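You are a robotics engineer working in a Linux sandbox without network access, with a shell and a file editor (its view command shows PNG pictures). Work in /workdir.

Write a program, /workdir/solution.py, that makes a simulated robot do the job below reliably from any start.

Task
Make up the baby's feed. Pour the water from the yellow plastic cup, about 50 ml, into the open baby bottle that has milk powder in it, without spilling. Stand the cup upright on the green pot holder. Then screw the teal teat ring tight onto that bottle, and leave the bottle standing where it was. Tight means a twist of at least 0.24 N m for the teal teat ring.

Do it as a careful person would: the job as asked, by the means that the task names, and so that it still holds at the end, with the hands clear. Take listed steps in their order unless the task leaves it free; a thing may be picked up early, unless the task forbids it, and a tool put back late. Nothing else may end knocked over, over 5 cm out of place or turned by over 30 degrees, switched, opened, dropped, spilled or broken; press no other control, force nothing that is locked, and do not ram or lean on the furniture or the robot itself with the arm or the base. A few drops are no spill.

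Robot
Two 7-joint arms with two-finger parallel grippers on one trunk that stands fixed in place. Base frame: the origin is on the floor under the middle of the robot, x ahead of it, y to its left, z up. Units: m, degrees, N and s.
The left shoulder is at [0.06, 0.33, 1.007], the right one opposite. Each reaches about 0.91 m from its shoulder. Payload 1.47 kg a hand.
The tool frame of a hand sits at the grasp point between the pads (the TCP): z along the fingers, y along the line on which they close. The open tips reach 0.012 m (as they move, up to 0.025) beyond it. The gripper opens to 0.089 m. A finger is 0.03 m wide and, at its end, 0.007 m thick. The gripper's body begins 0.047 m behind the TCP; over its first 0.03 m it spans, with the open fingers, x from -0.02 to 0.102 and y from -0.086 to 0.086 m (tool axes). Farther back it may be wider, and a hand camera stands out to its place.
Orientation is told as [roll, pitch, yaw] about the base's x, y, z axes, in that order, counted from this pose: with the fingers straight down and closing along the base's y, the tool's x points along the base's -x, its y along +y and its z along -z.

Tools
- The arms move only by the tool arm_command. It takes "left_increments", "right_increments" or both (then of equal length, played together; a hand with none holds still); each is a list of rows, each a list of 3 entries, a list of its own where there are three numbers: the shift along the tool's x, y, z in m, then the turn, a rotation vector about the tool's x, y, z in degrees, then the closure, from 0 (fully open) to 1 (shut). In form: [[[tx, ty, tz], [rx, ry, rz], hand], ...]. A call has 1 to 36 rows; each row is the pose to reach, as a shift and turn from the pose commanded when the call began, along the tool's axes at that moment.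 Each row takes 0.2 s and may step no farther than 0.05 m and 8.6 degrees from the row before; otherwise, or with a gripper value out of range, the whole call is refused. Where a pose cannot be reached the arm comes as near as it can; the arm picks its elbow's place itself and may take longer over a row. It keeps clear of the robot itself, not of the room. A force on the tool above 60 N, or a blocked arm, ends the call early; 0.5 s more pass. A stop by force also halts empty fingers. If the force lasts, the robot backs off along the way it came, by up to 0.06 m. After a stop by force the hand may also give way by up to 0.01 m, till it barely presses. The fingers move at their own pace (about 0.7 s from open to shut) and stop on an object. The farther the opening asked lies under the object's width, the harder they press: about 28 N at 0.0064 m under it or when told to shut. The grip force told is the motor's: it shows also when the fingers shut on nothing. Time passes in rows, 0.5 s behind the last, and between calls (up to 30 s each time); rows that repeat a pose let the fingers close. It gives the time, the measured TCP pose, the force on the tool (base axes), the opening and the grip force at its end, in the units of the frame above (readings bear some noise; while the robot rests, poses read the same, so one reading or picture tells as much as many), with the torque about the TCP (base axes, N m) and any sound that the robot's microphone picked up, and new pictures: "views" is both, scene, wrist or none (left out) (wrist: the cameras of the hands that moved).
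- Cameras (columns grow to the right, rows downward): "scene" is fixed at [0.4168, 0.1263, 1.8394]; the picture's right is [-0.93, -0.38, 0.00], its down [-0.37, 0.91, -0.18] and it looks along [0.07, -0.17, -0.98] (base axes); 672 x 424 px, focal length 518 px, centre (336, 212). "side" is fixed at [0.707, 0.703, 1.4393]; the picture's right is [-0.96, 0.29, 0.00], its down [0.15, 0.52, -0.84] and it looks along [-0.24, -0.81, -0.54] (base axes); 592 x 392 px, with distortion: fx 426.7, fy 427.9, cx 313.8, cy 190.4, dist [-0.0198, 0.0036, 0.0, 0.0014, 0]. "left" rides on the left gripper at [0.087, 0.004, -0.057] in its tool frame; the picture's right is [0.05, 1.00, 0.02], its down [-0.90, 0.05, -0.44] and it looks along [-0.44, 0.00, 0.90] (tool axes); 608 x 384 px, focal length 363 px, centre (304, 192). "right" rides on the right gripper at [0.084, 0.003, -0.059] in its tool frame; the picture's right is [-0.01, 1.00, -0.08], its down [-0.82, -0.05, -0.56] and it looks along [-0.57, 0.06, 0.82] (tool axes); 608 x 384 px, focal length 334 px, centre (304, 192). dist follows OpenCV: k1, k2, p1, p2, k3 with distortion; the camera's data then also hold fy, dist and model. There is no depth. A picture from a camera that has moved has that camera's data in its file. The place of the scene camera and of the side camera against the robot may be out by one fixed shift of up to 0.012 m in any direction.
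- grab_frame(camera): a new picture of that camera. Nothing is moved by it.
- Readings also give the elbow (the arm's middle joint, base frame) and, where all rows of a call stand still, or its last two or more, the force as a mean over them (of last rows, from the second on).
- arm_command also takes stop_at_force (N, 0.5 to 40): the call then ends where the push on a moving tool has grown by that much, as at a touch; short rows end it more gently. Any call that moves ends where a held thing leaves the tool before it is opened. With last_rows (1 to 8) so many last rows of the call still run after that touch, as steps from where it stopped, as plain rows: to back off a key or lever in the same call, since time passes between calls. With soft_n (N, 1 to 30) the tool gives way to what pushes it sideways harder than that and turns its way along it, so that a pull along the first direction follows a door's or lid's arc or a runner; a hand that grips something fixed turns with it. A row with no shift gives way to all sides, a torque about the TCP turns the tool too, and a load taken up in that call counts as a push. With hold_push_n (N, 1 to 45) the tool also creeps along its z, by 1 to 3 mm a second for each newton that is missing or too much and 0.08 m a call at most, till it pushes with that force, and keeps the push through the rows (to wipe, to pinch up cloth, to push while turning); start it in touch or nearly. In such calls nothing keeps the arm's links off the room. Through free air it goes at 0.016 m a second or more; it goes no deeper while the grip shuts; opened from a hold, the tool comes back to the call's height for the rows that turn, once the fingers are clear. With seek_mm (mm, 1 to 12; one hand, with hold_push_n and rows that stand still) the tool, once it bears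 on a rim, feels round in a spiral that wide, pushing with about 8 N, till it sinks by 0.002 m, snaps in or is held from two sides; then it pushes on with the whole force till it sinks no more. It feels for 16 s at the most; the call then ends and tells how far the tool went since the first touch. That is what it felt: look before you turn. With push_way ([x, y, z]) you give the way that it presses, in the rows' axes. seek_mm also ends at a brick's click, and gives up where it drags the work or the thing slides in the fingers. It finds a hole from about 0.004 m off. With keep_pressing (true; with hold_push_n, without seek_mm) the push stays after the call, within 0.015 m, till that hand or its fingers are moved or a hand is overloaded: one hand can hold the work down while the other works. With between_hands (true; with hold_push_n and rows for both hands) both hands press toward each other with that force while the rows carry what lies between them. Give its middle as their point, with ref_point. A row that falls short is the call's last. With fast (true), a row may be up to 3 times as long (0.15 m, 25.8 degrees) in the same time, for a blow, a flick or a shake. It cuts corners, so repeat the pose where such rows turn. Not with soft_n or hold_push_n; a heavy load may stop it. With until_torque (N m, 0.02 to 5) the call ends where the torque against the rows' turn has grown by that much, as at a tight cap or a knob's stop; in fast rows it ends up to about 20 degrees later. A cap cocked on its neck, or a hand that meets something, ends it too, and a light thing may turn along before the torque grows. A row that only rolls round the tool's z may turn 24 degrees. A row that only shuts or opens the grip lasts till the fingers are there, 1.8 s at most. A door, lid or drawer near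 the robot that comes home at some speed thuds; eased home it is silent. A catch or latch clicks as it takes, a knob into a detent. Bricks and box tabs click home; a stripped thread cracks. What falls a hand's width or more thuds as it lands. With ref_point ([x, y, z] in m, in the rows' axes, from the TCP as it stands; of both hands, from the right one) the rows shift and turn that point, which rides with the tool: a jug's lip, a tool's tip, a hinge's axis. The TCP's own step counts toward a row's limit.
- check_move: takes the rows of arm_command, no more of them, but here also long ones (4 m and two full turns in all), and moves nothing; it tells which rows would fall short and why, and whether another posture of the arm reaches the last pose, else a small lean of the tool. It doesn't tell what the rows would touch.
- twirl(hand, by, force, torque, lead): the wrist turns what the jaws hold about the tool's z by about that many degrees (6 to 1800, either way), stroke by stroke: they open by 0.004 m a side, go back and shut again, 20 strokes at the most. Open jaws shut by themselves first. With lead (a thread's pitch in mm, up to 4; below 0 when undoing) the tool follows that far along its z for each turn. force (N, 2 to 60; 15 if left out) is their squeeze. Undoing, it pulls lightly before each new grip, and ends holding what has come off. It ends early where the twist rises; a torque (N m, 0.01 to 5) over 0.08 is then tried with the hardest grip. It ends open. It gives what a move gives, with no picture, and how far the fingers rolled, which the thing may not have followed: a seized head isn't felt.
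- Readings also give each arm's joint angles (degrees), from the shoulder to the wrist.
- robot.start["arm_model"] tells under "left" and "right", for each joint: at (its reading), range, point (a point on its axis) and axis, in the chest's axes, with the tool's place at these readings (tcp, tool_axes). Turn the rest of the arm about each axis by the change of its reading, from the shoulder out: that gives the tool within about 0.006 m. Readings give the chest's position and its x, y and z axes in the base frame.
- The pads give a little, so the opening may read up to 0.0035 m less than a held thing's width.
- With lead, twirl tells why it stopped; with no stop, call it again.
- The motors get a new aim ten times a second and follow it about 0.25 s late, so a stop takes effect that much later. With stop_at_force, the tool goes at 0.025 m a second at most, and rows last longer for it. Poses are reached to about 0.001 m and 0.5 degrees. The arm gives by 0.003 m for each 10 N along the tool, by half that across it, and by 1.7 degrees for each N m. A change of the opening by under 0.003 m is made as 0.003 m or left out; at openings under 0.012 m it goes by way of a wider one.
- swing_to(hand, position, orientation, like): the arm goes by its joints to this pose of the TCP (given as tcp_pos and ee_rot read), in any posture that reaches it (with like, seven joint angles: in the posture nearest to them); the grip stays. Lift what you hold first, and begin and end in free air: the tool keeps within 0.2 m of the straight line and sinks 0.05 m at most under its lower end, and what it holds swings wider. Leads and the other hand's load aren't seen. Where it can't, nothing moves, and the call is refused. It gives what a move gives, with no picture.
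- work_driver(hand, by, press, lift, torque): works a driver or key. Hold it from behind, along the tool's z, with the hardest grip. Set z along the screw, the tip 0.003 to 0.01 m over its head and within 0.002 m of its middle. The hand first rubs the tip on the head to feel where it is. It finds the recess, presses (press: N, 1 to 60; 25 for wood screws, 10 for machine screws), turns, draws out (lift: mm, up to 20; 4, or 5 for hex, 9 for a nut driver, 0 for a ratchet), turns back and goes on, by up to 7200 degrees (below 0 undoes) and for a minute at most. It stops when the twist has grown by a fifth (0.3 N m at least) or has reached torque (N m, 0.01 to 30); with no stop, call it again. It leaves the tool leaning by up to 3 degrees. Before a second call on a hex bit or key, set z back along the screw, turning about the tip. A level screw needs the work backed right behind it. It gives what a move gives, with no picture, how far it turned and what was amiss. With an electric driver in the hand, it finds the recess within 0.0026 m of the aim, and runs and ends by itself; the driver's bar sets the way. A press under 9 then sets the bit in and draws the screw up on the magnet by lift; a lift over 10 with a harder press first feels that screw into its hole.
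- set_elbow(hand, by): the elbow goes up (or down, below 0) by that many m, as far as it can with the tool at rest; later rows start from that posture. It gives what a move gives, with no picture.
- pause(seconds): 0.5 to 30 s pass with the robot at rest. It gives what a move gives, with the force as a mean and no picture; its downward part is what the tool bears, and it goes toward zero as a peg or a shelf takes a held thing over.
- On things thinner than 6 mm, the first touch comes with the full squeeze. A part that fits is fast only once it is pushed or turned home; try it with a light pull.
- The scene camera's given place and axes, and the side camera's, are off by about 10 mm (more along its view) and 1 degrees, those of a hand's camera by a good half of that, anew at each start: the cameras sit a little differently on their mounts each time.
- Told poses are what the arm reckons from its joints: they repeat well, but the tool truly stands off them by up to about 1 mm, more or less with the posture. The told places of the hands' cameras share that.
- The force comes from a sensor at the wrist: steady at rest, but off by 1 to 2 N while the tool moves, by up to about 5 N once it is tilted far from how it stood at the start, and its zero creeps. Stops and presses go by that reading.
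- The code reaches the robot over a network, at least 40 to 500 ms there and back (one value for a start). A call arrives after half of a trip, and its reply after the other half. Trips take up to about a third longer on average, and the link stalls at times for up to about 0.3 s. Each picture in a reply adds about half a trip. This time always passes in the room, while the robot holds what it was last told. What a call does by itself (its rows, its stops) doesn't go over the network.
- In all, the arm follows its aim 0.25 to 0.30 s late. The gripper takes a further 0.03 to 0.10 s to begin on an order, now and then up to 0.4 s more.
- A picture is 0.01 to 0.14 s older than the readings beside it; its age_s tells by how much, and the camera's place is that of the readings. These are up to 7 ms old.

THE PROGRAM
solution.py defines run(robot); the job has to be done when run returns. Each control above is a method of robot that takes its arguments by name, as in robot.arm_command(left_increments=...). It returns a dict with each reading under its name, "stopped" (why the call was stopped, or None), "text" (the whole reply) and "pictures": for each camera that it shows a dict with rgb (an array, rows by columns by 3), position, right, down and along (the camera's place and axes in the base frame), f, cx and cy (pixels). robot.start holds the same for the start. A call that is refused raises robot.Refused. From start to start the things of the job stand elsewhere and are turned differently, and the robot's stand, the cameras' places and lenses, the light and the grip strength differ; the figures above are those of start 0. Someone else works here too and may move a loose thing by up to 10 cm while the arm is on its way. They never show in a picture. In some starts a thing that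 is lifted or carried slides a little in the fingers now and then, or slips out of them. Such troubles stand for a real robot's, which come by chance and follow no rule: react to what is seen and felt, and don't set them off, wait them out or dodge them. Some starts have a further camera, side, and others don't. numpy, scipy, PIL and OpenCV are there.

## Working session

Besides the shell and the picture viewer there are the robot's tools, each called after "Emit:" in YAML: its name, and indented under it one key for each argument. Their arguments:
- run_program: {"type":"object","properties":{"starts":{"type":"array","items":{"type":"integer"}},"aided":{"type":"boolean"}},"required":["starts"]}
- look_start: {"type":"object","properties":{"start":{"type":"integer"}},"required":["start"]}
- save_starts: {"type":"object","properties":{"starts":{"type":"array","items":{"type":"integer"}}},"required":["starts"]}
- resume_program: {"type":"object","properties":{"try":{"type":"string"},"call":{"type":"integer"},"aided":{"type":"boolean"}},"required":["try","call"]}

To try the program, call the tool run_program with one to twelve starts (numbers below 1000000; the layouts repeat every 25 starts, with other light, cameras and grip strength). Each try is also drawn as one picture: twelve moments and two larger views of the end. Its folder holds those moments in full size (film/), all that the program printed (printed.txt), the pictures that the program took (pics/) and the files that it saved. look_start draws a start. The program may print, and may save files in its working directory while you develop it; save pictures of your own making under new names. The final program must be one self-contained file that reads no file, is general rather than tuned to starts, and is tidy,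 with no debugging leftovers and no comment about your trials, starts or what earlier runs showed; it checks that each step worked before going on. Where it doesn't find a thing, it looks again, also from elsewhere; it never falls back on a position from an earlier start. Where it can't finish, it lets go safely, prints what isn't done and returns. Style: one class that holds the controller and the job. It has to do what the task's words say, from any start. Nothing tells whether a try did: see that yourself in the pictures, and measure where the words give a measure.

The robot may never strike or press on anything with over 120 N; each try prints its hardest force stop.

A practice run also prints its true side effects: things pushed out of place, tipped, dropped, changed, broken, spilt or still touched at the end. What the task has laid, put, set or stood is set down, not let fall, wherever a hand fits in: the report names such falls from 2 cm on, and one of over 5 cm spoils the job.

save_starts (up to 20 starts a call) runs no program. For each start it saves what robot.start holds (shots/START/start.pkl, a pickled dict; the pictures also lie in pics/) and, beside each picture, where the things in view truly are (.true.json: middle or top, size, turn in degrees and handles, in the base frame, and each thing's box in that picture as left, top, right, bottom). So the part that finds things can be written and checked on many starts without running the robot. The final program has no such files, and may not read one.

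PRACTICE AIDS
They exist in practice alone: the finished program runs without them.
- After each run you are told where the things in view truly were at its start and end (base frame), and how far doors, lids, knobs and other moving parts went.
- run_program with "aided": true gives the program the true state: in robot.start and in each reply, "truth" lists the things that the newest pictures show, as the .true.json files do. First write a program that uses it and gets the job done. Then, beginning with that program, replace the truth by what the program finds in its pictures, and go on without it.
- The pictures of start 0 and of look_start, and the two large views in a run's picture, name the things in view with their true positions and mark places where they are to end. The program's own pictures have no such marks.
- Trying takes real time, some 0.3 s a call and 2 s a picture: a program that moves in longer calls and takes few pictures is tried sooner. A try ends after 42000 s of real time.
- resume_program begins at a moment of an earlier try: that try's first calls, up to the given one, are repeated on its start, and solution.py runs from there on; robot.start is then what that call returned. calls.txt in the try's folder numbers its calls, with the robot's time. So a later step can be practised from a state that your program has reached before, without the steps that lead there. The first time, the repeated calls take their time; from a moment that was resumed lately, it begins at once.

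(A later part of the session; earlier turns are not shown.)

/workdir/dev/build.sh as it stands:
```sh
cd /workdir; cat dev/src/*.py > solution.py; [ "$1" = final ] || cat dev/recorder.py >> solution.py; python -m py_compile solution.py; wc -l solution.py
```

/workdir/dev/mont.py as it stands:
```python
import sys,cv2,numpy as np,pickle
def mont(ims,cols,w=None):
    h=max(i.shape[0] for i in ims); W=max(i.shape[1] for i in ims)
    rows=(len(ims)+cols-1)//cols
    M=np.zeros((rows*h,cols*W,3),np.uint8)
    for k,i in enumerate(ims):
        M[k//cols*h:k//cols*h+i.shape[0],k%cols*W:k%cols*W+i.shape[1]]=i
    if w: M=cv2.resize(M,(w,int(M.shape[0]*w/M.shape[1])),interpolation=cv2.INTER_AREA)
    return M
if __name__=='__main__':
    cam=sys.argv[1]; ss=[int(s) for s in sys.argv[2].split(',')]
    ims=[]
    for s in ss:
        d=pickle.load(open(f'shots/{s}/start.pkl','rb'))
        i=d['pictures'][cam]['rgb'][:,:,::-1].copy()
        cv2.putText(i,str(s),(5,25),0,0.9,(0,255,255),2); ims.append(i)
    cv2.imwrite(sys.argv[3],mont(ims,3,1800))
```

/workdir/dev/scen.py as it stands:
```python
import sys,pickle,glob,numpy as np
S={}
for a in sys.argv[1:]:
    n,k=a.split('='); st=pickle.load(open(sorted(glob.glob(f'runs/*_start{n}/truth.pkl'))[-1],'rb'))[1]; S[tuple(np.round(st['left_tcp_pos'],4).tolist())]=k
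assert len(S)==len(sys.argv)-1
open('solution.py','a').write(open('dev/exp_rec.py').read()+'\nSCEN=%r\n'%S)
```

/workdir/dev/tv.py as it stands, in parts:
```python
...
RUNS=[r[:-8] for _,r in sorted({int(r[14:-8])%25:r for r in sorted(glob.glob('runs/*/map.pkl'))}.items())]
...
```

```bash
cd /workdir && tail -n +13 /tmp/bash_jobs.1000/3e792b614571/stdout; ls runs/*/truth.pkl | sed 's/.*start//; s/\/.*//' | sort -n | uniq | tr '\n' ' '
```

```text
The ring is tight at 0.60 N m after 773 degrees.
1000 c:l1.1 pour42,1,0.07 b:l2.0 r:r1.7 turn0 rise-0.14 OK 221s 113calls cpu21
The ring is tight at 0.60 N m after 773 degrees.
2026 shift bottle [ 42 -26] b:l1.0 c:l1.1 pour-119,-1,0.07 b:l1.6 r:r1.2 shift bottle [ 60 -26] b:l0.3 turn0 rise-0.14 OK 283s 143calls cpu23
The ring is tight at 0.60 N m after 773 degrees.
2002 shift bottle [ 46 -26] b:r1.2 c:l1.2 pour-26,1,0.07 b:l1.6 r:r1.4 shift bottle [ 70 -24] b:l0.4 turn0 rise-0.14 OK 280s 141calls cpu27
The ring is tight at 0.60 N m after 773 degrees.
2003 c:r1.2 pour66,1,0.12 b:l1.5 r:r1.2 turn0 rise-0.14 OK 227s 114calls cpu21
The ring is tight at 0.60 N m after 773 degrees.
2004 shift bottle [52  3] b:r1.0 c:l1.6 pour-78,-1,0.07 b:l1.7 r:r1.7 shift bottle [ 78 -17] b:r1.1 turn0 rise-0.14 OK 305s 149calls cpu40
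The ring is tight at 0.60 N m after 773 degrees.
2005 c:l1.1 pour-16,1,0.07 b:l2.9 r:r2.6 turn0 rise-0.14 OK 215s 111calls cpu25
The ring is tight at 0.60 N m after 773 degrees.
2031 shift bottle [50 19] b:l1.0 c:l1.6 pour42,1,0.07 b:r1.5 r:l1.3 shift bottle [71 51] b:l1.0 turn3 rise-0.14 OK 296s 146calls cpu24
The ring is tight at 0.60 N m after 773 degrees.
2007 c:l1.1 pour15,1,0.07 b:l2.1 r:r1.4 turn0 rise0.00 OK 223s 115calls cpu20
The ring is tight at 0.60 N m after 773 degrees.
2008 c:l1.0 pour-101,-1,0.07 b:l1.5 r:r1.3 turn0 rise-0.14 OK 223s 114calls cpu18
The ring is tight at 0.60 N m after 773 degrees.
1009 shift bottle [52 -8] b:r1.0 c:l1.6 pour17,1,0.07 b:l1.5 r:r1.3 shift bottle [81 -9] b:l0.7 turn0 rise-0.14 OK 281s 142calls cpu27
The ring is tight at 0.60 N m after 773 degrees.
2010 shift bottle [56 11] b:r1.8 c:l1.2 pour21,1,0.12 b:l1.8 r:r1.6 shift bottle [88 -3] b:r1.3 turn0 rise-0.14 OK 310s 150calls cpu22
The ring is tight at 0.60 N m after 773 degrees.
1011 c:l1.0 pour16,1,0.07 b:l1.5 r:r1.3 turn0 rise-0.14 OK 217s 112calls cpu20
The ring is tight at 0.60 N m after 773 degrees.
1012 c:l1.1 pour-4,1,0.07 b:l3.8 r:r3.1 turn0 rise0.00 OK 220s 114calls cpu25
The ring is tight at 0.60 N m after 773 degrees.
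2013 c:l1.3 pour-11,1,0.12 b:l1.8 r:r1.7 turn0 rise-0.14 OK 227s 115calls cpu22
The ring is tight at 0.60 N m after 773 degrees.
1014 shift bottle [40 19] b:r1.3 c:l1.7 pour52,1,0.12 b:l2.0 r:r1.7 shift bottle [81 -4] b:r1.2 turn0 rise-0.14 OK 302s 146calls cpu86
The ring is tight at 0.60 N m after 773 degrees.
2040 shift bottle [48 11] b:l2.9 c:l1.2 pour47,1,0.12 b:l1.9 r:r1.7 shift bottle [82  9] b:l2.2 turn0 rise-0.14 OK 287s 143calls cpu77
0 1 2 4 6 10 13 17 18 20 1000 1001 1002 1003 1004 1005 1006 1007 1008 1009 1010 1011 1012 1013 1014 1015 1016 1017 1018 1021 1022 1023 1024 1026 1027 1028 1029 1030 1031 1032 1033 1035 1040 1044 1045 1049 2002 2003 2004 2005 2007 2008 2010 2013 2018 2019 2020 2021 2022 2023 2024 2026 2031 2040 2042 2049 3007 5018 5022 
```

```bash
cd /workdir && python - <<'EOF'
import sys; sys.path.insert(0,'dev')
from tv import RUNS
print([r[14:] for r in RUNS[16:]])
EOF
export OMP_NUM_THREADS=1 OPENBLAS_NUM_THREADS=1; (timeout 500 python dev/mock.py 1016 1017 2042 5018 2019 | grep -v tight > /tmp/a.txt &  timeout 500 python dev/mock.py 2020 2021 5022 2023 2049 2024| grep -v tight > /tmp/b.txt; wait); cat /tmp/a.txt /tmp/b.txt; sh dev/build.sh; python dev/scen.py 5022=4,2,9 2023=1,4 2013=0,9 2019=3,8 1044=4,10 2031=5,3 2021=6,4; awk 'length>120' dev/src/*.py
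```

```text
['1016', '2042', '5018', '2019', '2020', '2021', '5022', '2023', '2049']
1016 c:l1.1 pour13,1,0.07 b:l1.9 r:r1.2 turn0 rise0.00 OK 217s 112calls cpu18
2042 shift bottle [ 52 -12] b:r1.0 c:l1.0 pour29,1,0.07 b:l1.5 r:r1.3 shift bottle [ 91 -15] b:r1.1 turn3 rise-0.02 OK 289s 144calls cpu18
5018 shift bottle [ 34 -34] b:r1.3 c:l1.6 pour-112,-1,0.12 b:l3.1 r:r2.8 shift bottle [ 71 -56] b:r1.2 turn0 rise-0.14 OK 312s 149calls cpu71
2019 shift bottle [57 -2] b:r1.4 c:l1.1 pour25,1,0.07 b:l2.0 r:r1.7 shift bottle [ 78 -17] b:r0.7 turn0 rise-0.14 OK 279s 143calls cpu29
2020 c:l1.5 pour-63,-1,0.12 b:l1.5 r:r1.2 turn0 rise-0.14 OK 223s 113calls cpu14
2021 c:l1.2 pour-24,1,0.07 b:l1.6 r:r1.3 turn0 rise-0.14 OK 216s 111calls cpu21
5022 shift bottle [ 42 -28] b:r1.3 c:l1.6 pour-74,-1,0.12 b:l1.6 r:r1.3 shift bottle [ 69 -24] b:l0.8 turn0 rise-0.08 OK 291s 145calls cpu25
2023 c:l1.1 pour-5,1,0.07 b:l1.5 r:r1.2 turn0 rise-0.14 OK 215s 112calls cpu21
2049 shift bottle [54 27] b:l1.9 c:l1.1 pour52,1,0.07 b:r1.6 r:l0.9 shift bottle [71 46] b:l1.6 turn0 rise0.00 OK 280s 143calls cpu41
1674 solution.py
```

Emit:
run_program:
  starts: [5022,2023,2013,2019,1044,2031,2021,5018]
  aided: true

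```text
start 5022: the program ran to its end; ended at 594 s after 306 calls; force stops 0; side effects: none; picture: runs/040_start5022/film.png
truly, at the start (base frame, m): plastic cup middle [0.475, -0.078, 0.895], turned 2.0 degrees; baby bottle middle [0.693, -0.249, 0.891], turned 159.0 degrees; pot holder middle [0.439, 0.144, 0.85], turned -118.0 degrees; milk powder jar middle [0.607, -0.033, 0.892], turned -105.0 degrees; measuring scoop middle [0.626, -0.041, 0.885], turned 164.0 degrees; kettle switch middle [0.591, -0.486, 1.033], turned to 0.0 degrees (shut 0.0, open 12.0); teal teat ring middle [0.508, -0.176, 0.872], turned -108.0 degrees
truly, at the end (base frame, m): plastic cup middle [0.475, -0.078, 0.895], turned 2.0 degrees; baby bottle middle [0.693, -0.249, 0.891], turned 159.0 degrees; pot holder middle [0.439, 0.144, 0.85], turned -118.0 degrees; kettle switch middle [0.591, -0.486, 1.033], turned to 0.0 degrees (shut 0.0, open 12.0)
truly, parts that move: kettle switch turns from 0 (shut) to 12 (open) degrees: 0 at the start, 0 to 0 on the way, 0 at the end; kettle lid turns from 0 (shut) to 80 (open) degrees: -0 at the start, -0 to -0 on the way, -0 at the end
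4,2,9
Trouble: the ring slipped out of the right hand
Trouble: the ring slipped out of the right hand
Trouble: laid over
Trouble: the ring slipped out of the right hand
experiment over

start 2023: the program ran to its end; ended at 852 s after 460 calls; force stops 0; side effects: none; picture: runs/040_start2023/film.png
truly, at the start (base frame, m): plastic cup middle [0.436, -0.04, 0.91], turned -99.0 degrees; baby bottle middle [0.484, -0.186, 0.906], turned 84.0 degrees; pot holder middle [0.54, 0.164, 0.865], turned 6.0 degrees; teal teat ring middle [0.588, -0.204, 0.887], turned -97.0 degrees
truly, at the end (base frame, m): plastic cup middle [0.436, -0.04, 0.91], turned -99.0 degrees; baby bottle middle [0.485, -0.186, 0.906], turned 79.0 degrees; pot holder middle [0.54, 0.164, 0.865], turned 6.0 degrees
truly, parts that move: kettle switch turns from 0 (shut) to 12 (open) degrees: 0 at the start, 0 to 0 on the way, 0 at the end; kettle lid turns from 0 (shut) to 80 (open) degrees: -0 at the start, -0 to -0 on the way, -0 at the end; right middle cupboard door turns from 0 (shut) to 92 (open) degrees: 0 at the start, 0 to 0 on the way, 0 at the end
1,4
Trouble: laid over
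Trouble: the ring is not where it was expected
Trouble: the ring is not where it was expected
Trouble: there is no clear way to get at the ring
Trouble: there is no clear way to get at the ring
Trouble: there is no clear way to get at the ring
Trouble: the ring is not where it was expected
Trouble: there is no clear way to get at the ring
Trouble: there is no clear way to get at the ring
Not done: screwing the ring tight

start 2013: the program ran to its end; ended at 264 s after 124 calls; force stops 0; side effects: bottle/cap is still touched; picture: runs/040_start2013/film.png
truly, at the start (base frame, m): plastic cup middle [0.446, -0.17, 0.904], turned -58.0 degrees; baby bottle middle [0.491, -0.05, 0.9], turned -7.0 degrees; pot holder middle [0.428, 0.235, 0.86], turned -105.0 degrees
truly, at the end (base frame, m): plastic cup middle [0.446, -0.17, 0.904], turned -58.0 degrees; baby bottle middle [0.491, -0.05, 0.9], turned -7.0 degrees; pot holder middle [0.428, 0.235, 0.86], turned -105.0 degrees; teal teat ring middle [0.56, -0.229, 0.921], turned -24.0 degrees; jar lid middle [0.604, -0.099, 0.861], turned -114.0 degrees; kettle switch middle [0.705, -0.392, 1.042], turned to 0.0 degrees (shut 0.0, open 12.0); milk powder jar middle [0.713, -0.007, 0.901], turned -107.0 degrees; electric kettle middle [0.785, -0.388, 0.95], turned -177.0 degrees; kettle lid middle [0.812, -0.387, 1.039], turned to -0.0 degrees (shut 0.0, open 80.0); baby bottle hood middle [0.946, -0.189, 0.879], turned -85.0 degrees
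truly, parts that move: kettle switch turns from 0 (shut) to 12 (open) degrees: 0 at the start, 0 to 0 on the way, 0 at the end; kettle lid turns from 0 (shut) to 80 (open) degrees: -0 at the start, -0 to -0 on the way, -0 at the end
0,9
Trouble: laid over
experiment over

start 2019: the program ran to its end; ended at 549 s after 248 calls; force stops 0; side effects: none; picture: runs/040_start2019/film.png
truly, at the start (base frame, m): plastic cup middle [0.442, -0.063, 0.904], turned -138.0 degrees; baby bottle middle [0.784, -0.174, 0.9], turned 163.0 degrees; pot holder middle [0.457, 0.183, 0.86], turned -172.0 degrees; teal teat ring middle [0.477, -0.242, 0.881], turned -120.0 degrees; kettle lid middle [0.674, -0.387, 1.039], turned to -0.0 degrees (shut 0.0, open 80.0)
truly, at the end (base frame, m): plastic cup middle [0.442, -0.063, 0.904], turned -138.0 degrees; baby bottle middle [0.784, -0.174, 0.9], turned 163.0 degrees; pot holder middle [0.457, 0.183, 0.86], turned -172.0 degrees
truly, parts that move: kettle lid turns from 0 (shut) to 80 (open) degrees: -0 at the start, -0 to -0 on the way, -0 at the end; kettle switch turns from 0 (shut) to 12 (open) degrees: 0 at the start, 0 to 0 on the way, 0 at the end
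3,8
Trouble: laid over
Trouble: laid over
Trouble: the ring is not where it was expected
experiment over

start 1044: the program ran to its end; ended at 496 s after 250 calls; force stops 0; side effects: none; picture: runs/040_start1044/film.png
truly, at the start (base frame, m): plastic cup middle [0.442, -0.063, 0.904], turned -138.0 degrees; baby bottle middle [0.784, -0.174, 0.9], turned 163.0 degrees; pot holder middle [0.457, 0.183, 0.86], turned -172.0 degrees; teal teat ring middle [0.477, -0.242, 0.881], turned -120.0 degrees; kettle lid middle [0.674, -0.387, 1.039], turned to -0.0 degrees (shut 0.0, open 80.0)
truly, at the end (base frame, m): plastic cup middle [0.442, -0.063, 0.904], turned -138.0 degrees; baby bottle middle [0.784, -0.174, 0.9], turned 163.0 degrees; pot holder middle [0.457, 0.183, 0.86], turned -172.0 degrees
truly, parts that move: kettle lid turns from 0 (shut) to 80 (open) degrees: -0 at the start, -0 to -0 on the way, -0 at the end; kettle switch turns from 0 (shut) to 12 (open) degrees: 0 at the start, 0 to 0 on the way, 0 at the end; right middle cupboard door turns from 0 (shut) to 92 (open) degrees: 0 at the start, 0 to 0 on the way, 0 at the end
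4,10
Trouble: laid over
Trouble: laid over
Trouble: the ring is not where it was expected
experiment over

start 2031: the program ran to its end; ended at 348 s after 176 calls; force stops 0; side effects: none; picture: runs/040_start2031/film.png
truly, at the start (base frame, m): plastic cup middle [0.458, 0.343, 0.903], turned -131.0 degrees; baby bottle middle [0.715, 0.515, 0.899], turned 93.0 degrees; pot holder middle [0.275, 0.536, 0.858], turned 18.0 degrees; milk powder jar middle [0.537, 0.466, 0.9], turned -97.0 degrees; measuring scoop middle [0.557, 0.46, 0.893], turned 172.0 degrees; teal teat ring middle [0.632, 0.254, 0.88], turned -13.0 degrees
truly, at the end (base frame, m): plastic cup middle [0.458, 0.343, 0.903], turned -131.0 degrees; baby bottle middle [0.715, 0.515, 0.899], turned 93.0 degrees; pot holder middle [0.275, 0.536, 0.858], turned 18.0 degrees
truly, parts that move: ceiling light switch turns from -7 (shut) to 7 (open) degrees: 7 at the start, 7 to 7 on the way, 7 at the end; sink light switch turns from -7 (shut) to 7 (open) degrees: -7 at the start, -7 to -7 on the way, -7 at the end; right socket switch turns from -7 (shut) to 7 (open) degrees: -7 at the start, -7 to -7 on the way, -7 at the end; left socket switch turns from -7 (shut) to 7 (open) degrees: -7 at the start, -7 to -7 on the way, -7 at the end; kettle lid turns from 0 (shut) to 80 (open) degrees: -0 at the start, -0 to -0 on the way, -0 at the end; kettle switch turns from 0 (shut) to 12 (open) degrees: 0 at the start, 0 to 0 on the way, 0 at the end; kitchen scale tare button slides from 0 (shut) to 2 (open) mm: -0 at the start, -0 to -0 on the way, -0 at the end
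5,3
Trouble: laid over
Trouble: the ring is not where it was expected
experiment over

start 2021: the program ran to its end; ended at 96 s after 50 calls; force stops 0; side effects: bottle/cap is still touched; picture: runs/040_start2021/film.png
truly, at the start (base frame, m): plastic cup middle [0.566, -0.104, 0.902], turned 159.0 degrees; baby bottle middle [0.497, -0.286, 0.898], turned -173.0 degrees; pot holder middle [0.722, 0.218, 0.858], turned -1.0 degrees; teal teat ring middle [0.589, -0.309, 0.879], turned -37.0 degrees
truly, at the end (base frame, m): plastic cup middle [0.566, -0.104, 0.902], turned 159.0 degrees; baby bottle middle [0.497, -0.286, 0.898], turned -173.0 degrees; pot holder middle [0.722, 0.218, 0.858], turned -1.0 degrees; teal teat ring middle [0.56, -0.21, 0.919], turned -11.0 degrees; jar lid middle [0.674, -0.144, 0.859], turned -138.0 degrees; milk powder jar middle [0.794, -0.056, 0.899], turned -114.0 degrees; measuring scoop middle [0.812, -0.068, 0.893], turned 155.0 degrees; electric kettle middle [0.772, -0.496, 0.949], turned -144.0 degrees; kettle lid middle [0.794, -0.481, 1.037], turned to -0.0 degrees (shut 0.0, open 80.0); kettle switch middle [0.707, -0.542, 1.04], turned to 0.0 degrees (shut 0.0, open 12.0); baby bottle hood middle [0.971, -0.3, 0.877], turned -95.0 degrees
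truly, parts that move: kettle switch turns from 0 (shut) to 12 (open) degrees: 0 at the start, 0 to 0 on the way, 0 at the end; kettle lid turns from 0 (shut) to 80 (open) degrees: -0 at the start, -0 to -0 on the way, -0 at the end
6,4
experiment over

start 5018: the program ran to its end; ended at 822 s after 425 calls; force stops 0; side effects: none; picture: runs/040_start5018/film.png
truly, at the start (base frame, m): plastic cup middle [0.487, -0.319, 0.892], turned 70.0 degrees; baby bottle middle [0.711, -0.562, 0.888], turned 79.0 degrees; pot holder middle [0.608, -0.127, 0.847], turned -109.0 degrees; kettle lid middle [0.384, -0.689, 1.026], turned to -0.0 degrees (shut 0.0, open 80.0); kettle switch middle [0.277, -0.694, 1.03], turned to 0.0 degrees (shut 0.0, open 12.0); teal teat ring middle [0.321, -0.524, 0.869], turned -141.0 degrees; electric kettle middle [0.357, -0.69, 0.938], turned -177.0 degrees; jar lid middle [0.478, -0.46, 0.849], turned -174.0 degrees; milk powder jar middle [0.587, -0.377, 0.889], turned 180.0 degrees; measuring scoop middle [0.584, -0.398, 0.882], turned 89.0 degrees
truly, at the end (base frame, m): plastic cup middle [0.609, -0.124, 0.902], turned 35.0 degrees; baby bottle middle [0.713, -0.56, 0.888], turned 73.0 degrees; pot holder middle [0.608, -0.127, 0.847], turned -109.0 degrees; kettle switch middle [0.277, -0.694, 1.03], turned to 0.0 degrees (shut 0.0, open 12.0); kettle lid middle [0.384, -0.689, 1.026], turned to -0.0 degrees (shut 0.0, open 80.0); electric kettle middle [0.357, -0.69, 0.938], turned -177.0 degrees
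truly, parts that move: kettle lid turns from 0 (shut) to 80 (open) degrees: -0 at the start, -0 to -0 on the way, -0 at the end; kettle switch turns from 0 (shut) to 12 (open) degrees: 0 at the start, 0 to 0 on the way, 0 at the end; right socket switch turns from -7 (shut) to 7 (open) degrees: -7 at the start, -7 to -7 on the way, -7 at the end; left socket switch turns from -7 (shut) to 7 (open) degrees: -7 at the start, -7 to -7 on the way, -7 at the end; right middle cupboard door turns from 0 (shut) to 92 (open) degrees: 0 at the start, 0 to 0 on the way, 0 at the end
None
Trouble: the right fingers closed to 0.034 m, which is not the ring
Trouble: there is no clear way to get at the ring
Trouble: the ring is not where it was expected
The ring is tight at 0.42 N m after 790 degrees.
The feed is made up.
```

```bash
cd /workdir; grep -v "joints allow" runs/040_start5018/log.txt | cut -c1-210 | sed -n 20,80p
```

```text
171   update_load cup [-48.5  -0.2  37.5] dip27.9 q0.0 w68.9 err [ 0.2  0.  -1.6] tilt 55.7/56
171   water_share 0.27
186   update_load cup [-46.9  -0.3  36.8] dip27.0 q0.0 w68.4 err [-0.8  0.2 -1.6] tilt 56.0/55
186   water_share 0.13
191   update_load cup [-43.6  -0.2  34.8] dip25.8 q0.0 w67.5 err [ 0.3 -0.3 -1.7] tilt 1.3/3
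203   refit mat pic 32 [0.1 0.4] err [1.6 2.1] q0.00
208   update_load cup [-43.8  -0.1  34.8] dip25.8 q0.0 w67.5 err [ 0.1  0.4 -0.8] tilt 0.1/1
214   touch_down -1.0
220   refit cup pic 34 [-1.1  1.3] err [-0.4  0.4] q0.00
224 grasp call 108 pic 35 bottle left 2.3 [-97.4   0.    8. ] [  51   40    7   98  125   49 -150]
237   refit bottle pic 35 [-1.3  1.1] err [0.2 1. ] q0.00
239   refit bottle pic 36 [-0.1  0.7] err [0.1 1.6] q0.00
239   refit bottle pic 36 [ 0.1 -0.1] err [0.2 1.5] q0.00
245   grasp w50.4
245 grasp call 117 pic 37 ring right 2.1 [83.4  0.  90. ] [ -36  -18    0  154    0   44 -119]
253   refit ring pic 37 [-1.4  1.3] err [-0.1  0.7] q0.00
255   refit ring pic 38 [ 0.1 -0.3] err [0.  0.4] q0.00
255   refit ring pic 38 [-0.  0.] err [-0.   0.4] q0.00
260   grasp w44.0
273 seat call 129 pic 39
273   update_load ring [-2.4 -0.2 18.4] dip92.9 q0.0 w43.6 err [ 0.2  3.7 -5.4] tilt 3.1/1
279   touch_down -3.4
279   update_load ring [-2.7 -0.3 17.4] dip90.8 q0.0 w43.6 err [ 0.8  2.9 -3.9] tilt 1.0/1
279 screw call 136 pic 43
287 clear_hands call 141 pic 43
357   map_obstacles top 0.8417 0.842 mat [ 610 -124] [2.1 2.4] cup [ 610 -123] [1.1 0. ] bottle [ 340 -348] [ 0.5 -0.1] ring [ 326 -383] [10.8 22.3] jar [ 595 -379] [ 8. -3.]
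357 clear_hands call 191 pic 64
429   map_obstacles top 0.8407 0.842 mat [ 610 -124] [2.6 2.2] cup [ 609 -124] [ 0.8 -0.6] bottle [ 340 -348] [ 0.3 -0.4] ring [ 326 -384] [10.6 22. ] jar [ 590 -369] [3. 7.]
429 shift call 230 pic 83 ring [ 440.  -270.   840.7]
429 grasp call 230 pic 83 ring right 3.2 [-115.4    0.   105. ] [-24 -34   0 164  19  51  79]
449   refit ring pic 83 [-0.   1.3] err [10.6 23.3] q0.00
451   refit ring pic 84 [0.1 0.2] err [10.7 23.5] q0.00
451   refit ring pic 84 [0.1 0.2] err [10.7 23.7] q0.00
456   grasp w45.1
474   touch_down -0.4
480   refit ring pic 85 None err None q0.00
480 clear_hands call 247 pic 86
540   map_obstacles top 0.8420 0.842 mat [ 609 -125] [2.  1.4] cup [ 609 -125] [ 0.6 -1.9] bottle [ 340 -348] [ 0.  -0.8] ring [ 447 -400] [  1.6 -24.6] jar [ 595 -374] [8. 2.]
540 shift call 288 pic 105 ring [ 460. -330.  842.]
540 grasp call 288 pic 105 ring right 6.5 [ 92.6   0.  105. ] [  0  -7  -2 142 -21  45 -79]
561   refit ring pic 105 [-1.   1.7] err [  0.6 -23. ] q0.00
562   refit ring pic 106 [-0.  -0.1] err [  0.6 -23.1] q0.00
562   refit ring pic 106 [ 0.  -1.2] err [  0.6 -24.2] q0.00
568   grasp w44.9
589   touch_down -0.5
595   refit ring pic 107 [10.8  6.1] err [-1.2  0.1] q0.00
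600 grasp call 307 pic 108 bottle left 2.5 [-82.6   0.    8. ] [  62   36    0  103  151   44 -162]
613   refit bottle pic 108 [-0.4  2.8] err [-0.4  2. ] q0.00
615   refit bottle pic 109 [-0.2  2. ] err [-0.6  4. ] q0.00
615   refit bottle pic 109 [-0.1 -1.1] err [-0.6  2.9] q0.00
620   grasp w49.5
620 grasp call 316 pic 110 ring right 1.7 [-74.1   0.   90. ] [  0  -2   0 138   0  44  74]
626   refit ring pic 110 [-0.2  1.1] err [-1.4  1.2] q0.00
627   refit ring pic 111 [ 0.1 -0.2] err [-1.3  1. ] q0.00
627   refit ring pic 111 [-0.1  0.3] err [-1.4  1.3] q0.00
633   grasp w45.1
637 seat call 325 pic 112
637   update_load ring [ 0.7  0.4 23.2] dip89.8 q0.0 w44.4 err [-1.   0.3 -0.6] tilt 0.2/0
642   touch_down -5.6
642   update_load ring [ 0.9  0.2 23.4] dip90.0 q0.0 w44.4 err [-1.2  1.1 -0.3] tilt 0.0/0
642 screw call 332 pic 116
```

```bash
cd /workdir && for r in 5022 2023; do echo == $r; grep -v "joints allow\|clear_hands" runs/040_start$r/log.txt | sed -E 's/mat \[.*ring/ring/; s/jar.*//' | cut -c1-170; done
```

```text
== 5022
0 SCENARIO 4,2,9
66   map_obstacles top 0.8441 0.845 ring [ 508 -177] [ 0.3 -1. ] 
66 LYING {} 0
66 grasp call 41 pic 19 ring right 0.6 [-41.2   0.   90. ] [ 18   8   0 124   0  47  59]
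100   refit ring pic 19 [0.  1.2] err [0.4 0.1] q0.00
101   refit ring pic 20 [-0.4  0.3] err [-0.1  0.4] q0.00
101   refit ring pic 20 [ 0.2 -0.1] err [0.1 0.3] q0.00
107   grasp w45.1
182   map_obstacles top 0.8447 0.845 ring [ 591 -308] [ 18.8 -15.7] 
182 LYING {'ring': (array([116. , 138.6]), array([0.6, 0.3, 0.3]))} 117
182 shift call 96 pic 41 ring [ 520.  -230.   844.7]
182 grasp call 96 pic 41 ring right 0.9 [138.6   0.  120. ] [ 16   8  -8 129 -45  30 -92]
212   refit ring pic 41 [1.4 0.2] err [ 20.2 -15.5] q0.00
213   refit ring pic 42 [0.  0.3] err [ 20.2 -15.2] q0.00
213   refit ring pic 42 [-0.7  0.5] err [ 19.5 -14.7] q0.00
219   grasp w44.4
295   map_obstacles top 0.8440 0.845 ring [ 548 -304] [  1.8 -24. ] 
295 LYING {'ring': (array([115.6,  92.4]), array([ 0.7,  0.3, -0.2]))} 117
295 shift call 155 pic 63 ring [ 480. -250.  844.]
295 grasp call 155 pic 63 ring right 0.4 [92.4  0.  95. ] [  6  10  -1 119  -6  50 -82]
323   refit ring pic 63 [ 0.3 -0.8] err [  2.1 -24.8] q0.00
324   refit ring pic 64 [-0.2  0.3] err [  1.8 -24.6] q0.00
324   refit ring pic 64 [ 0.1 -0. ] err [  1.9 -24.6] q0.00
330   grasp w44.4
340   touch_down -0.9
346   refit ring pic 65 [ -6.4 -19.4] err [-0.4  1.6] q0.00
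352 RIGHTED tilt 0
352 grasp call 175 pic 66 ring right 0.2 [23.3  0.  90. ] [  8  -1   0 136   0  44 -15]
358   refit ring pic 66 [ 0.7 -2.3] err [ 0.3 -0.7] q0.00
360   refit ring pic 67 [-0.2  0.5] err [ 0.1 -0.1] q0.00
360   refit ring pic 67 [ 0.  -0.2] err [ 0.2 -0.3] q0.00
365   grasp w44.4
450   map_obstacles top 0.8449 0.845 ring [ 475 -283] [ 1.4 24.9] 
450 LYING {'ring': (array([115.3, -94.7]), array([-0.6,  0.6,  1.3]))} 117
450 shift call 233 pic 88 ring [ 460.  -270.   844.9]
450 grasp call 233 pic 88 ring right 0.6 [-94.7   0.   95. ] [  2  -3   0 136   6  46  93]
477   refit ring pic 88 [ 0.2 -0.6] err [ 1.6 24.3] q0.00
478   refit ring pic 89 [0.1 0.6] err [ 1.7 24.9] q0.00
478   refit ring pic 89 [-0.1 -0.6] err [ 1.6 24.4] q0.00
484   grasp w43.9
497   touch_down 0.1
503   refit ring pic 90 [-21.7   5.3] err [0.3 1.3] q0.00
507 RIGHTED tilt 0
507 grasp call 251 pic 91 ring right 0.2 [24.8  0.  90. ] [  9  -7   0 143   0  44 -15]
514   refit ring pic 91 [-0.7 -2. ] err [-0.4 -0.6] q0.00
516   refit ring pic 92 [-0.1  0.3] err [-0.5 -0.4] q0.00
516   refit ring pic 92 [ 0.  -0.1] err [-0.5 -0.5] q0.00
521   grasp w45.1
594   map_obstacles top 0.8446 0.845 ring [ 496 -234] [ 0.1 -0.6] 
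594 LYING {} 0
594 end real 940
== 2023
0 SCENARIO 1,4
60   map_obstacles top 0.8596 0.86 ring [ 588 -203] [0.  0.5] 
60 LYING {} 0
60 grasp call 41 pic 19 ring right 0.2 [28.4  0.  90. ] [ 13  18   0 107   0  54 -14]
90   refit ring pic 19 [-0.9 -0.9] err [-0.9 -0.4] q0.00
91   refit ring pic 20 [0.1 0.1] err [-0.8 -0.3] q0.00
91   refit ring pic 20 [-0.1 -0. ] err [-0.9 -0.4] q0.00
96   grasp w45.2
175   map_obstacles top 0.8590 0.86 ring [ 597 -205] [10.  22.1] 
175 LYING {'ring': (array([ 115.4, -112.5]), array([ 0.7, -0.4, -0. ]))} 116
175 shift call 100 pic 41 ring [ 580. -190.  859.]
175 grasp call 100 pic 41 ring right 3.4 [67.5  0.  50. ] [  -8   12   11  122   55   41 -107]
200   refit ring pic 41 [-0.5  0.5] err [ 9.6 22.7] q0.00
201   refit ring pic 42 [0.2 0.1] err [ 9.7 22.7] q0.00
201   refit ring pic 42 [-0.1 -0.1] err [ 9.7 22.7] q0.00
207   grasp w44.5
224   touch_down 1.1
229   refit ring pic 43 None err None q0.00
289   map_obstacles top 0.8595 0.86 ring [ 553 -158] [ 11.8 -20.8] 
289 LYING {'ring': (array([116.2, 118.3]), array([ 0.3,  0.6, -0.1]))} 117
289 shift call 159 pic 63 bottle [ 480.  -250.   859.5]
289 grasp call 159 pic 63 bottle right 0.7 [63.7  0.  20. ] [ -11   -1    5  149   96   62 -146]
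317   refit bottle pic 63 [-0.8  1.2] err [-0.8  1.3] q0.00
318   refit bottle pic 64 [1.1 0.1] err [0.3 1.3] q0.00
318   refit bottle pic 64 [-0.8 -0. ] err [-0.5  1.3] q0.00
324   grasp w50.1
331   touch_down 1.5
336   refit bottle pic 65 [-5.7 -8.7] err [-1.7  1.3] q0.00
341 shift call 177 pic 66 ring [ 520.  -150.   859.5]
341 grasp call 177 pic 66 ring right 3.9 [-61.7   0.   50. ] [ 43  18  -9 111 -42  62 120]
351   refit ring pic 66 [-0.1 -0.9] err [ 11.8 -21.6] q0.00
353   refit ring pic 67 [-0.1  0.1] err [ 11.7 -21.5] q0.00
353   refit ring pic 67 [ 0. -0.] err [ 11.7 -21.6] q0.00
358   grasp w45.6
370   touch_down 0.3
375   refit ring pic 68 None err None q0.00
432   map_obstacles top 0.8594 0.86 ring [488 -69] [20.9 12.1] 
432 LYING {'ring': (array([ 117. , -151.3]), array([-0.2,  0.5, -0.4]))} 117
506   map_obstacles top 0.8595 0.86 ring [488 -70] [21.  11.9] 
506 LYING {'ring': (array([ 116.5, -151.3]), array([-0.2,  0.3, -0.1]))} 117
578   map_obstacles top 0.8595 0.86 ring [489 -69] [21.  12.2] 
578 LYING {'ring': (array([ 116.1, -151. ]), array([-0.2,  0.4,  0.2]))} 117
647   map_obstacles top 0.8591 0.86 ring [485 -60] [17.3 21.7] 
647 LYING {} 117
647 grasp call 353 pic 145 ring right 3.8 [-27.6   0.   90. ] [ 32   6   0 109   0  64  60]
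672   refit ring pic 145 None err None q0.00
730   map_obstacles top 0.8596 0.86 ring [488 -69] [20.9 12.3] 
730 LYING {'ring': (array([ 116.6, -151.1]), array([-0.3,  0.7,  0.3]))} 117
730 WANTED GRIP NOT POSSIBLE
801   map_obstacles top 0.8602 0.86 ring [488 -69] [21.  12.4] 
801 LYING {'ring': (array([ 115.7, -151.2]), array([-0.3,  0.7,  0.8]))} 117
822 shift call 442 pic 184 bottle [ 484.  -186.   859.5]
822 grasp call 442 pic 184 bottle right 0.5 [69.6  0.  20. ] [ -26    3    5  143   78   73 -145]
829   refit bottle pic 184 [-0.9 -0.1] err [-1.1  0.7] q0.00
831   refit bottle pic 185 [-0.1 -0.1] err [-1.2  0.6] q0.00
831   refit bottle pic 185 [0.1 0.1] err [-1.1  0.7] q0.00
836   grasp w50.1
843   touch_down 0.8
848   refit bottle pic 186 [0.2 1.4] err [-0.7  1.4] q0.00
852 end real 1271
```

```bash
cd /workdir && awk '$1>=124 && $1<=146' runs/040_start5018/raw.txt | cut -c1-190; echo; awk '$1>=238 && $1<=247' runs/040_start5018/raw.txt | cut -c1-190; cat dev/pics.py; python dev/pics.py 3 040_5018:38 040_5018:39 040_5018:40 040_5018:41 040_5018:42 040_5018:43 040_5018:44 040_5018:84 040_5018:85
```

```text
124 254.9 arm_c r [0.3226, -0.525, 0.9342] [0.0, -0.2, -96.4] [0.0, -0.1, -0.1] [0.0, 0.0, 0.01] 0.0695 0.0 [ -33  -26   -2  147   -1   58 -118] 
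126 259.0 arm_c r [0.3211, -0.5241, 0.8636] [0.0, -0.2, -96.4] [-0.1, -0.1, 0.4] [0.01, -0.01, 0.02] 0.0695 0.0 [ -34  -19   -1  154   -1   44 -119] 
127 260.2 arm_c r [0.3214, -0.5242, 0.8648] [0.0, -0.2, -96.4] [-0.7, 0.3, 1.9] [0.02, 0.01, 0.02] 0.044 27.6 [ -34  -19   -1  154   -1   44 -119] 
128 268.4 arm_c r [0.4105, -0.4161, 0.9091] [0.1, 0.0, 136.7] [0.0, -0.3, 0.1] [0.04, 0.0, 0.01] 0.0436 28.0 [-47 -19  32 143  13  53  19] 
129 273.4 arm_c r [0.3405, -0.3471, 0.9841] [0.1, 0.2, 82.6] [0.0, -0.2, 0.1] [0.02, 0.01, 0.0] 0.0436 27.9 [-44 -47  32 146  23  77  70] 
131 274.6 arm_c r [0.3404, -0.3495, 0.9798] [0.2, 0.2, 82.6] [-0.2, -0.2, 0.0] [0.0, -0.03, 0.02] 0.0436 27.9 [-44 -46  32 147  23  76  70] 
134 276.3 arm_c r [0.3398, -0.352, 0.9636] [0.1, 0.2, 82.6] [0.0, -0.3, -0.1] [0.03, 0.01, 0.01] 0.0436 27.3 [-44 -46  33 149  24  73  69] 
135 279.1 arm_c r [0.3391, -0.3521, 0.9475] [0.2, 0.2, 82.6] [-0.4, -0.1, 0.6] [0.0, -0.02, 0.01] 0.0436 28.5 [-44 -45  33 151  24  70  69] stopped in row 11 (right hand): the force on the t
137 280.4 arm_c r [0.3391, -0.3521, 0.9475] [0.2, 0.2, 82.6] [-0.1, -0.2, 0.0] [0.01, -0.02, 0.01] 0.0561 0.0 [-44 -45  33 151  24  70  69] 
138 282.4 arm_c r [0.3394, -0.3493, 0.955] [-0.3, 0.1, 117.4] [-0.1, -0.2, 0.0] [0.0, -0.01, 0.02] 0.0561 0.1 [-34 -43  26 151  19  69  40] 
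139 283.5 pause r [0.3394, -0.3493, 0.955] [-0.3, 0.1, 117.3] [-0.2, -0.3, -0.1] [0.02, -0.02, 0.02] 0.0561 0.0 [-34 -43  26 151  19  69  40] 
140 285.4 arm_c r [0.3395, -0.3493, 0.9551] [-0.4, 0.1, 117.3] [-0.1, -0.3, -0.1] [0.02, -0.05, 0.1] 0.0343 16.2 [-34 -43  26 151  19  69  40] 
141 286.7 pause r [0.3395, -0.3493, 0.9551] [-0.4, 0.1, 117.3] [0.0, -0.5, 0.0] [0.04, -0.07, 0.1] 0.0343 15.5 [-34 -43  26 151  19  69  40] 
142 287.9 arm_c r [0.3395, -0.3493, 0.9551] [-0.4, 0.1, 117.3] [0.0, -0.1, 0.0] [0.0, 0.0, 0.01] 0.07 0.1 [-34 -43  26 151  19  69  40] 
143 290.8 arm_c r [0.3393, -0.3493, 1.0252] [-0.4, 0.1, 117.3] [-0.2, -0.1, 0.0] [0.0, -0.02, 0.03] 0.07 0.0 [-36 -44  23 141  16  81  40] 
145 292.0 arm_c r [0.3387, -0.3491, 1.07] [-0.4, 0.2, 117.3] [-0.2, -0.1, -0.2] [-0.01, -0.03, 0.01] 0.07 0.1 [-36 -43  21 133  14  87  41] 
146 294.1 swing r [0.2691, -0.5798, 1.2757] [-0.2, 15.8, 130.0] [-0.2, 0.0, 0.3] [0.01, -0.01, 0.02] 0.07 0.1 [-49 -29   0  96   0  97   0] 

238 455.1 arm_c r [0.3233, -0.3905, 0.8746] [0.2, -15.1, 64.8] [0.0, 0.0, 0.2] [-0.02, 0.03, 0.02] 0.07 0.1 [-24 -34   1 164  20  51  78] 
239 456.3 arm_c r [0.3234, -0.3906, 0.8748] [0.1, -15.1, 64.8] [0.3, -0.1, 0.7] [-0.04, 0.02, 0.02] 0.0451 27.9 [-24 -34   1 164  20  51  78] 
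240 464.3 arm_c r [0.4061, -0.3076, 1.083] [-0.1, 38.1, 110.1] [0.2, 0.2, 0.0] [-0.01, 0.04, -0.02] 0.0451 28.1 [-17 -36  34 132 -18  73  86] 
241 467.0 arm_c r [0.436, -0.2642, 1.0862] [0.0, 59.7, 128.7] [0.4, -0.1, 0.3] [0.05, 0.07, 0.0] 0.0451 28.2 [-16 -41  44 142 -35  57  91] 
242 470.6 arm_c r [0.4355, -0.2643, 0.8915] [0.1, 59.9, 129.1] [0.5, -0.1, 0.3] [0.03, 0.08, -0.02] 0.0451 27.7 [-41 -30  78 153 -50  41 127] 
243 474.4 arm_c r [0.4351, -0.2642, 0.8662] [0.1, 59.9, 129.1] [0.3, 0.3, 0.7] [-0.02, 0.08, -0.04] 0.0451 27.9 [-50 -30  87 153 -51  38 132] stopped in row 16 (right hand): the force on the
244 475.4 arm_c r [0.4351, -0.2642, 0.8662] [0.1, 59.9, 129.1] [0.4, 0.2, 0.3] [0.0, 0.06, -0.04] 0.0695 0.1 [-50 -30  87 153 -51  38 132] 
245 477.5 arm_c r [0.3976, -0.2167, 0.9012] [0.1, 59.9, 129.1] [0.3, 0.0, 0.3] [0.02, 0.06, -0.01] 0.0695 0.0 [-29 -29  77 151 -40  51 125] 
247 479.7 arm_c r [0.3966, -0.217, 1.0707] [0.1, 59.8, 129.2] [0.5, -0.1, 0.2] [0.02, 0.06, -0.01] 0.0695 0.0 [ -8 -41  49 141 -32  65  97] 
import sys,pickle,cv2; sys.path.insert(0,'dev')
from mont import mont
ims=[]
for a in sys.argv[2:]:
    run,idx=a.split(':'); S=pickle.load(open(f'runs/{run.replace("_","_start")}/shots.pkl','rb'))
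    for i in idx.split(','):
        for j in ([k for k,p in enumerate(S) if i in p['tag']] if not i[0].isdigit() else range(int(i.split('-')[0]),int(i.split('-')[-1])+1)):
            im=S[j]['rgb'][:,:,::-1].copy(); cv2.putText(im,f'{run[4:]} {j} '+' '.join(S[j]['tag'][-2:]),(5,25),0,0.8,(255,0,255),2); ims.append(cv2.resize(im,(608,384)))
c=int(sys.argv[1]); cv2.imwrite('dev/m1.png',mont(ims,c,min(1800,608*c)))
```

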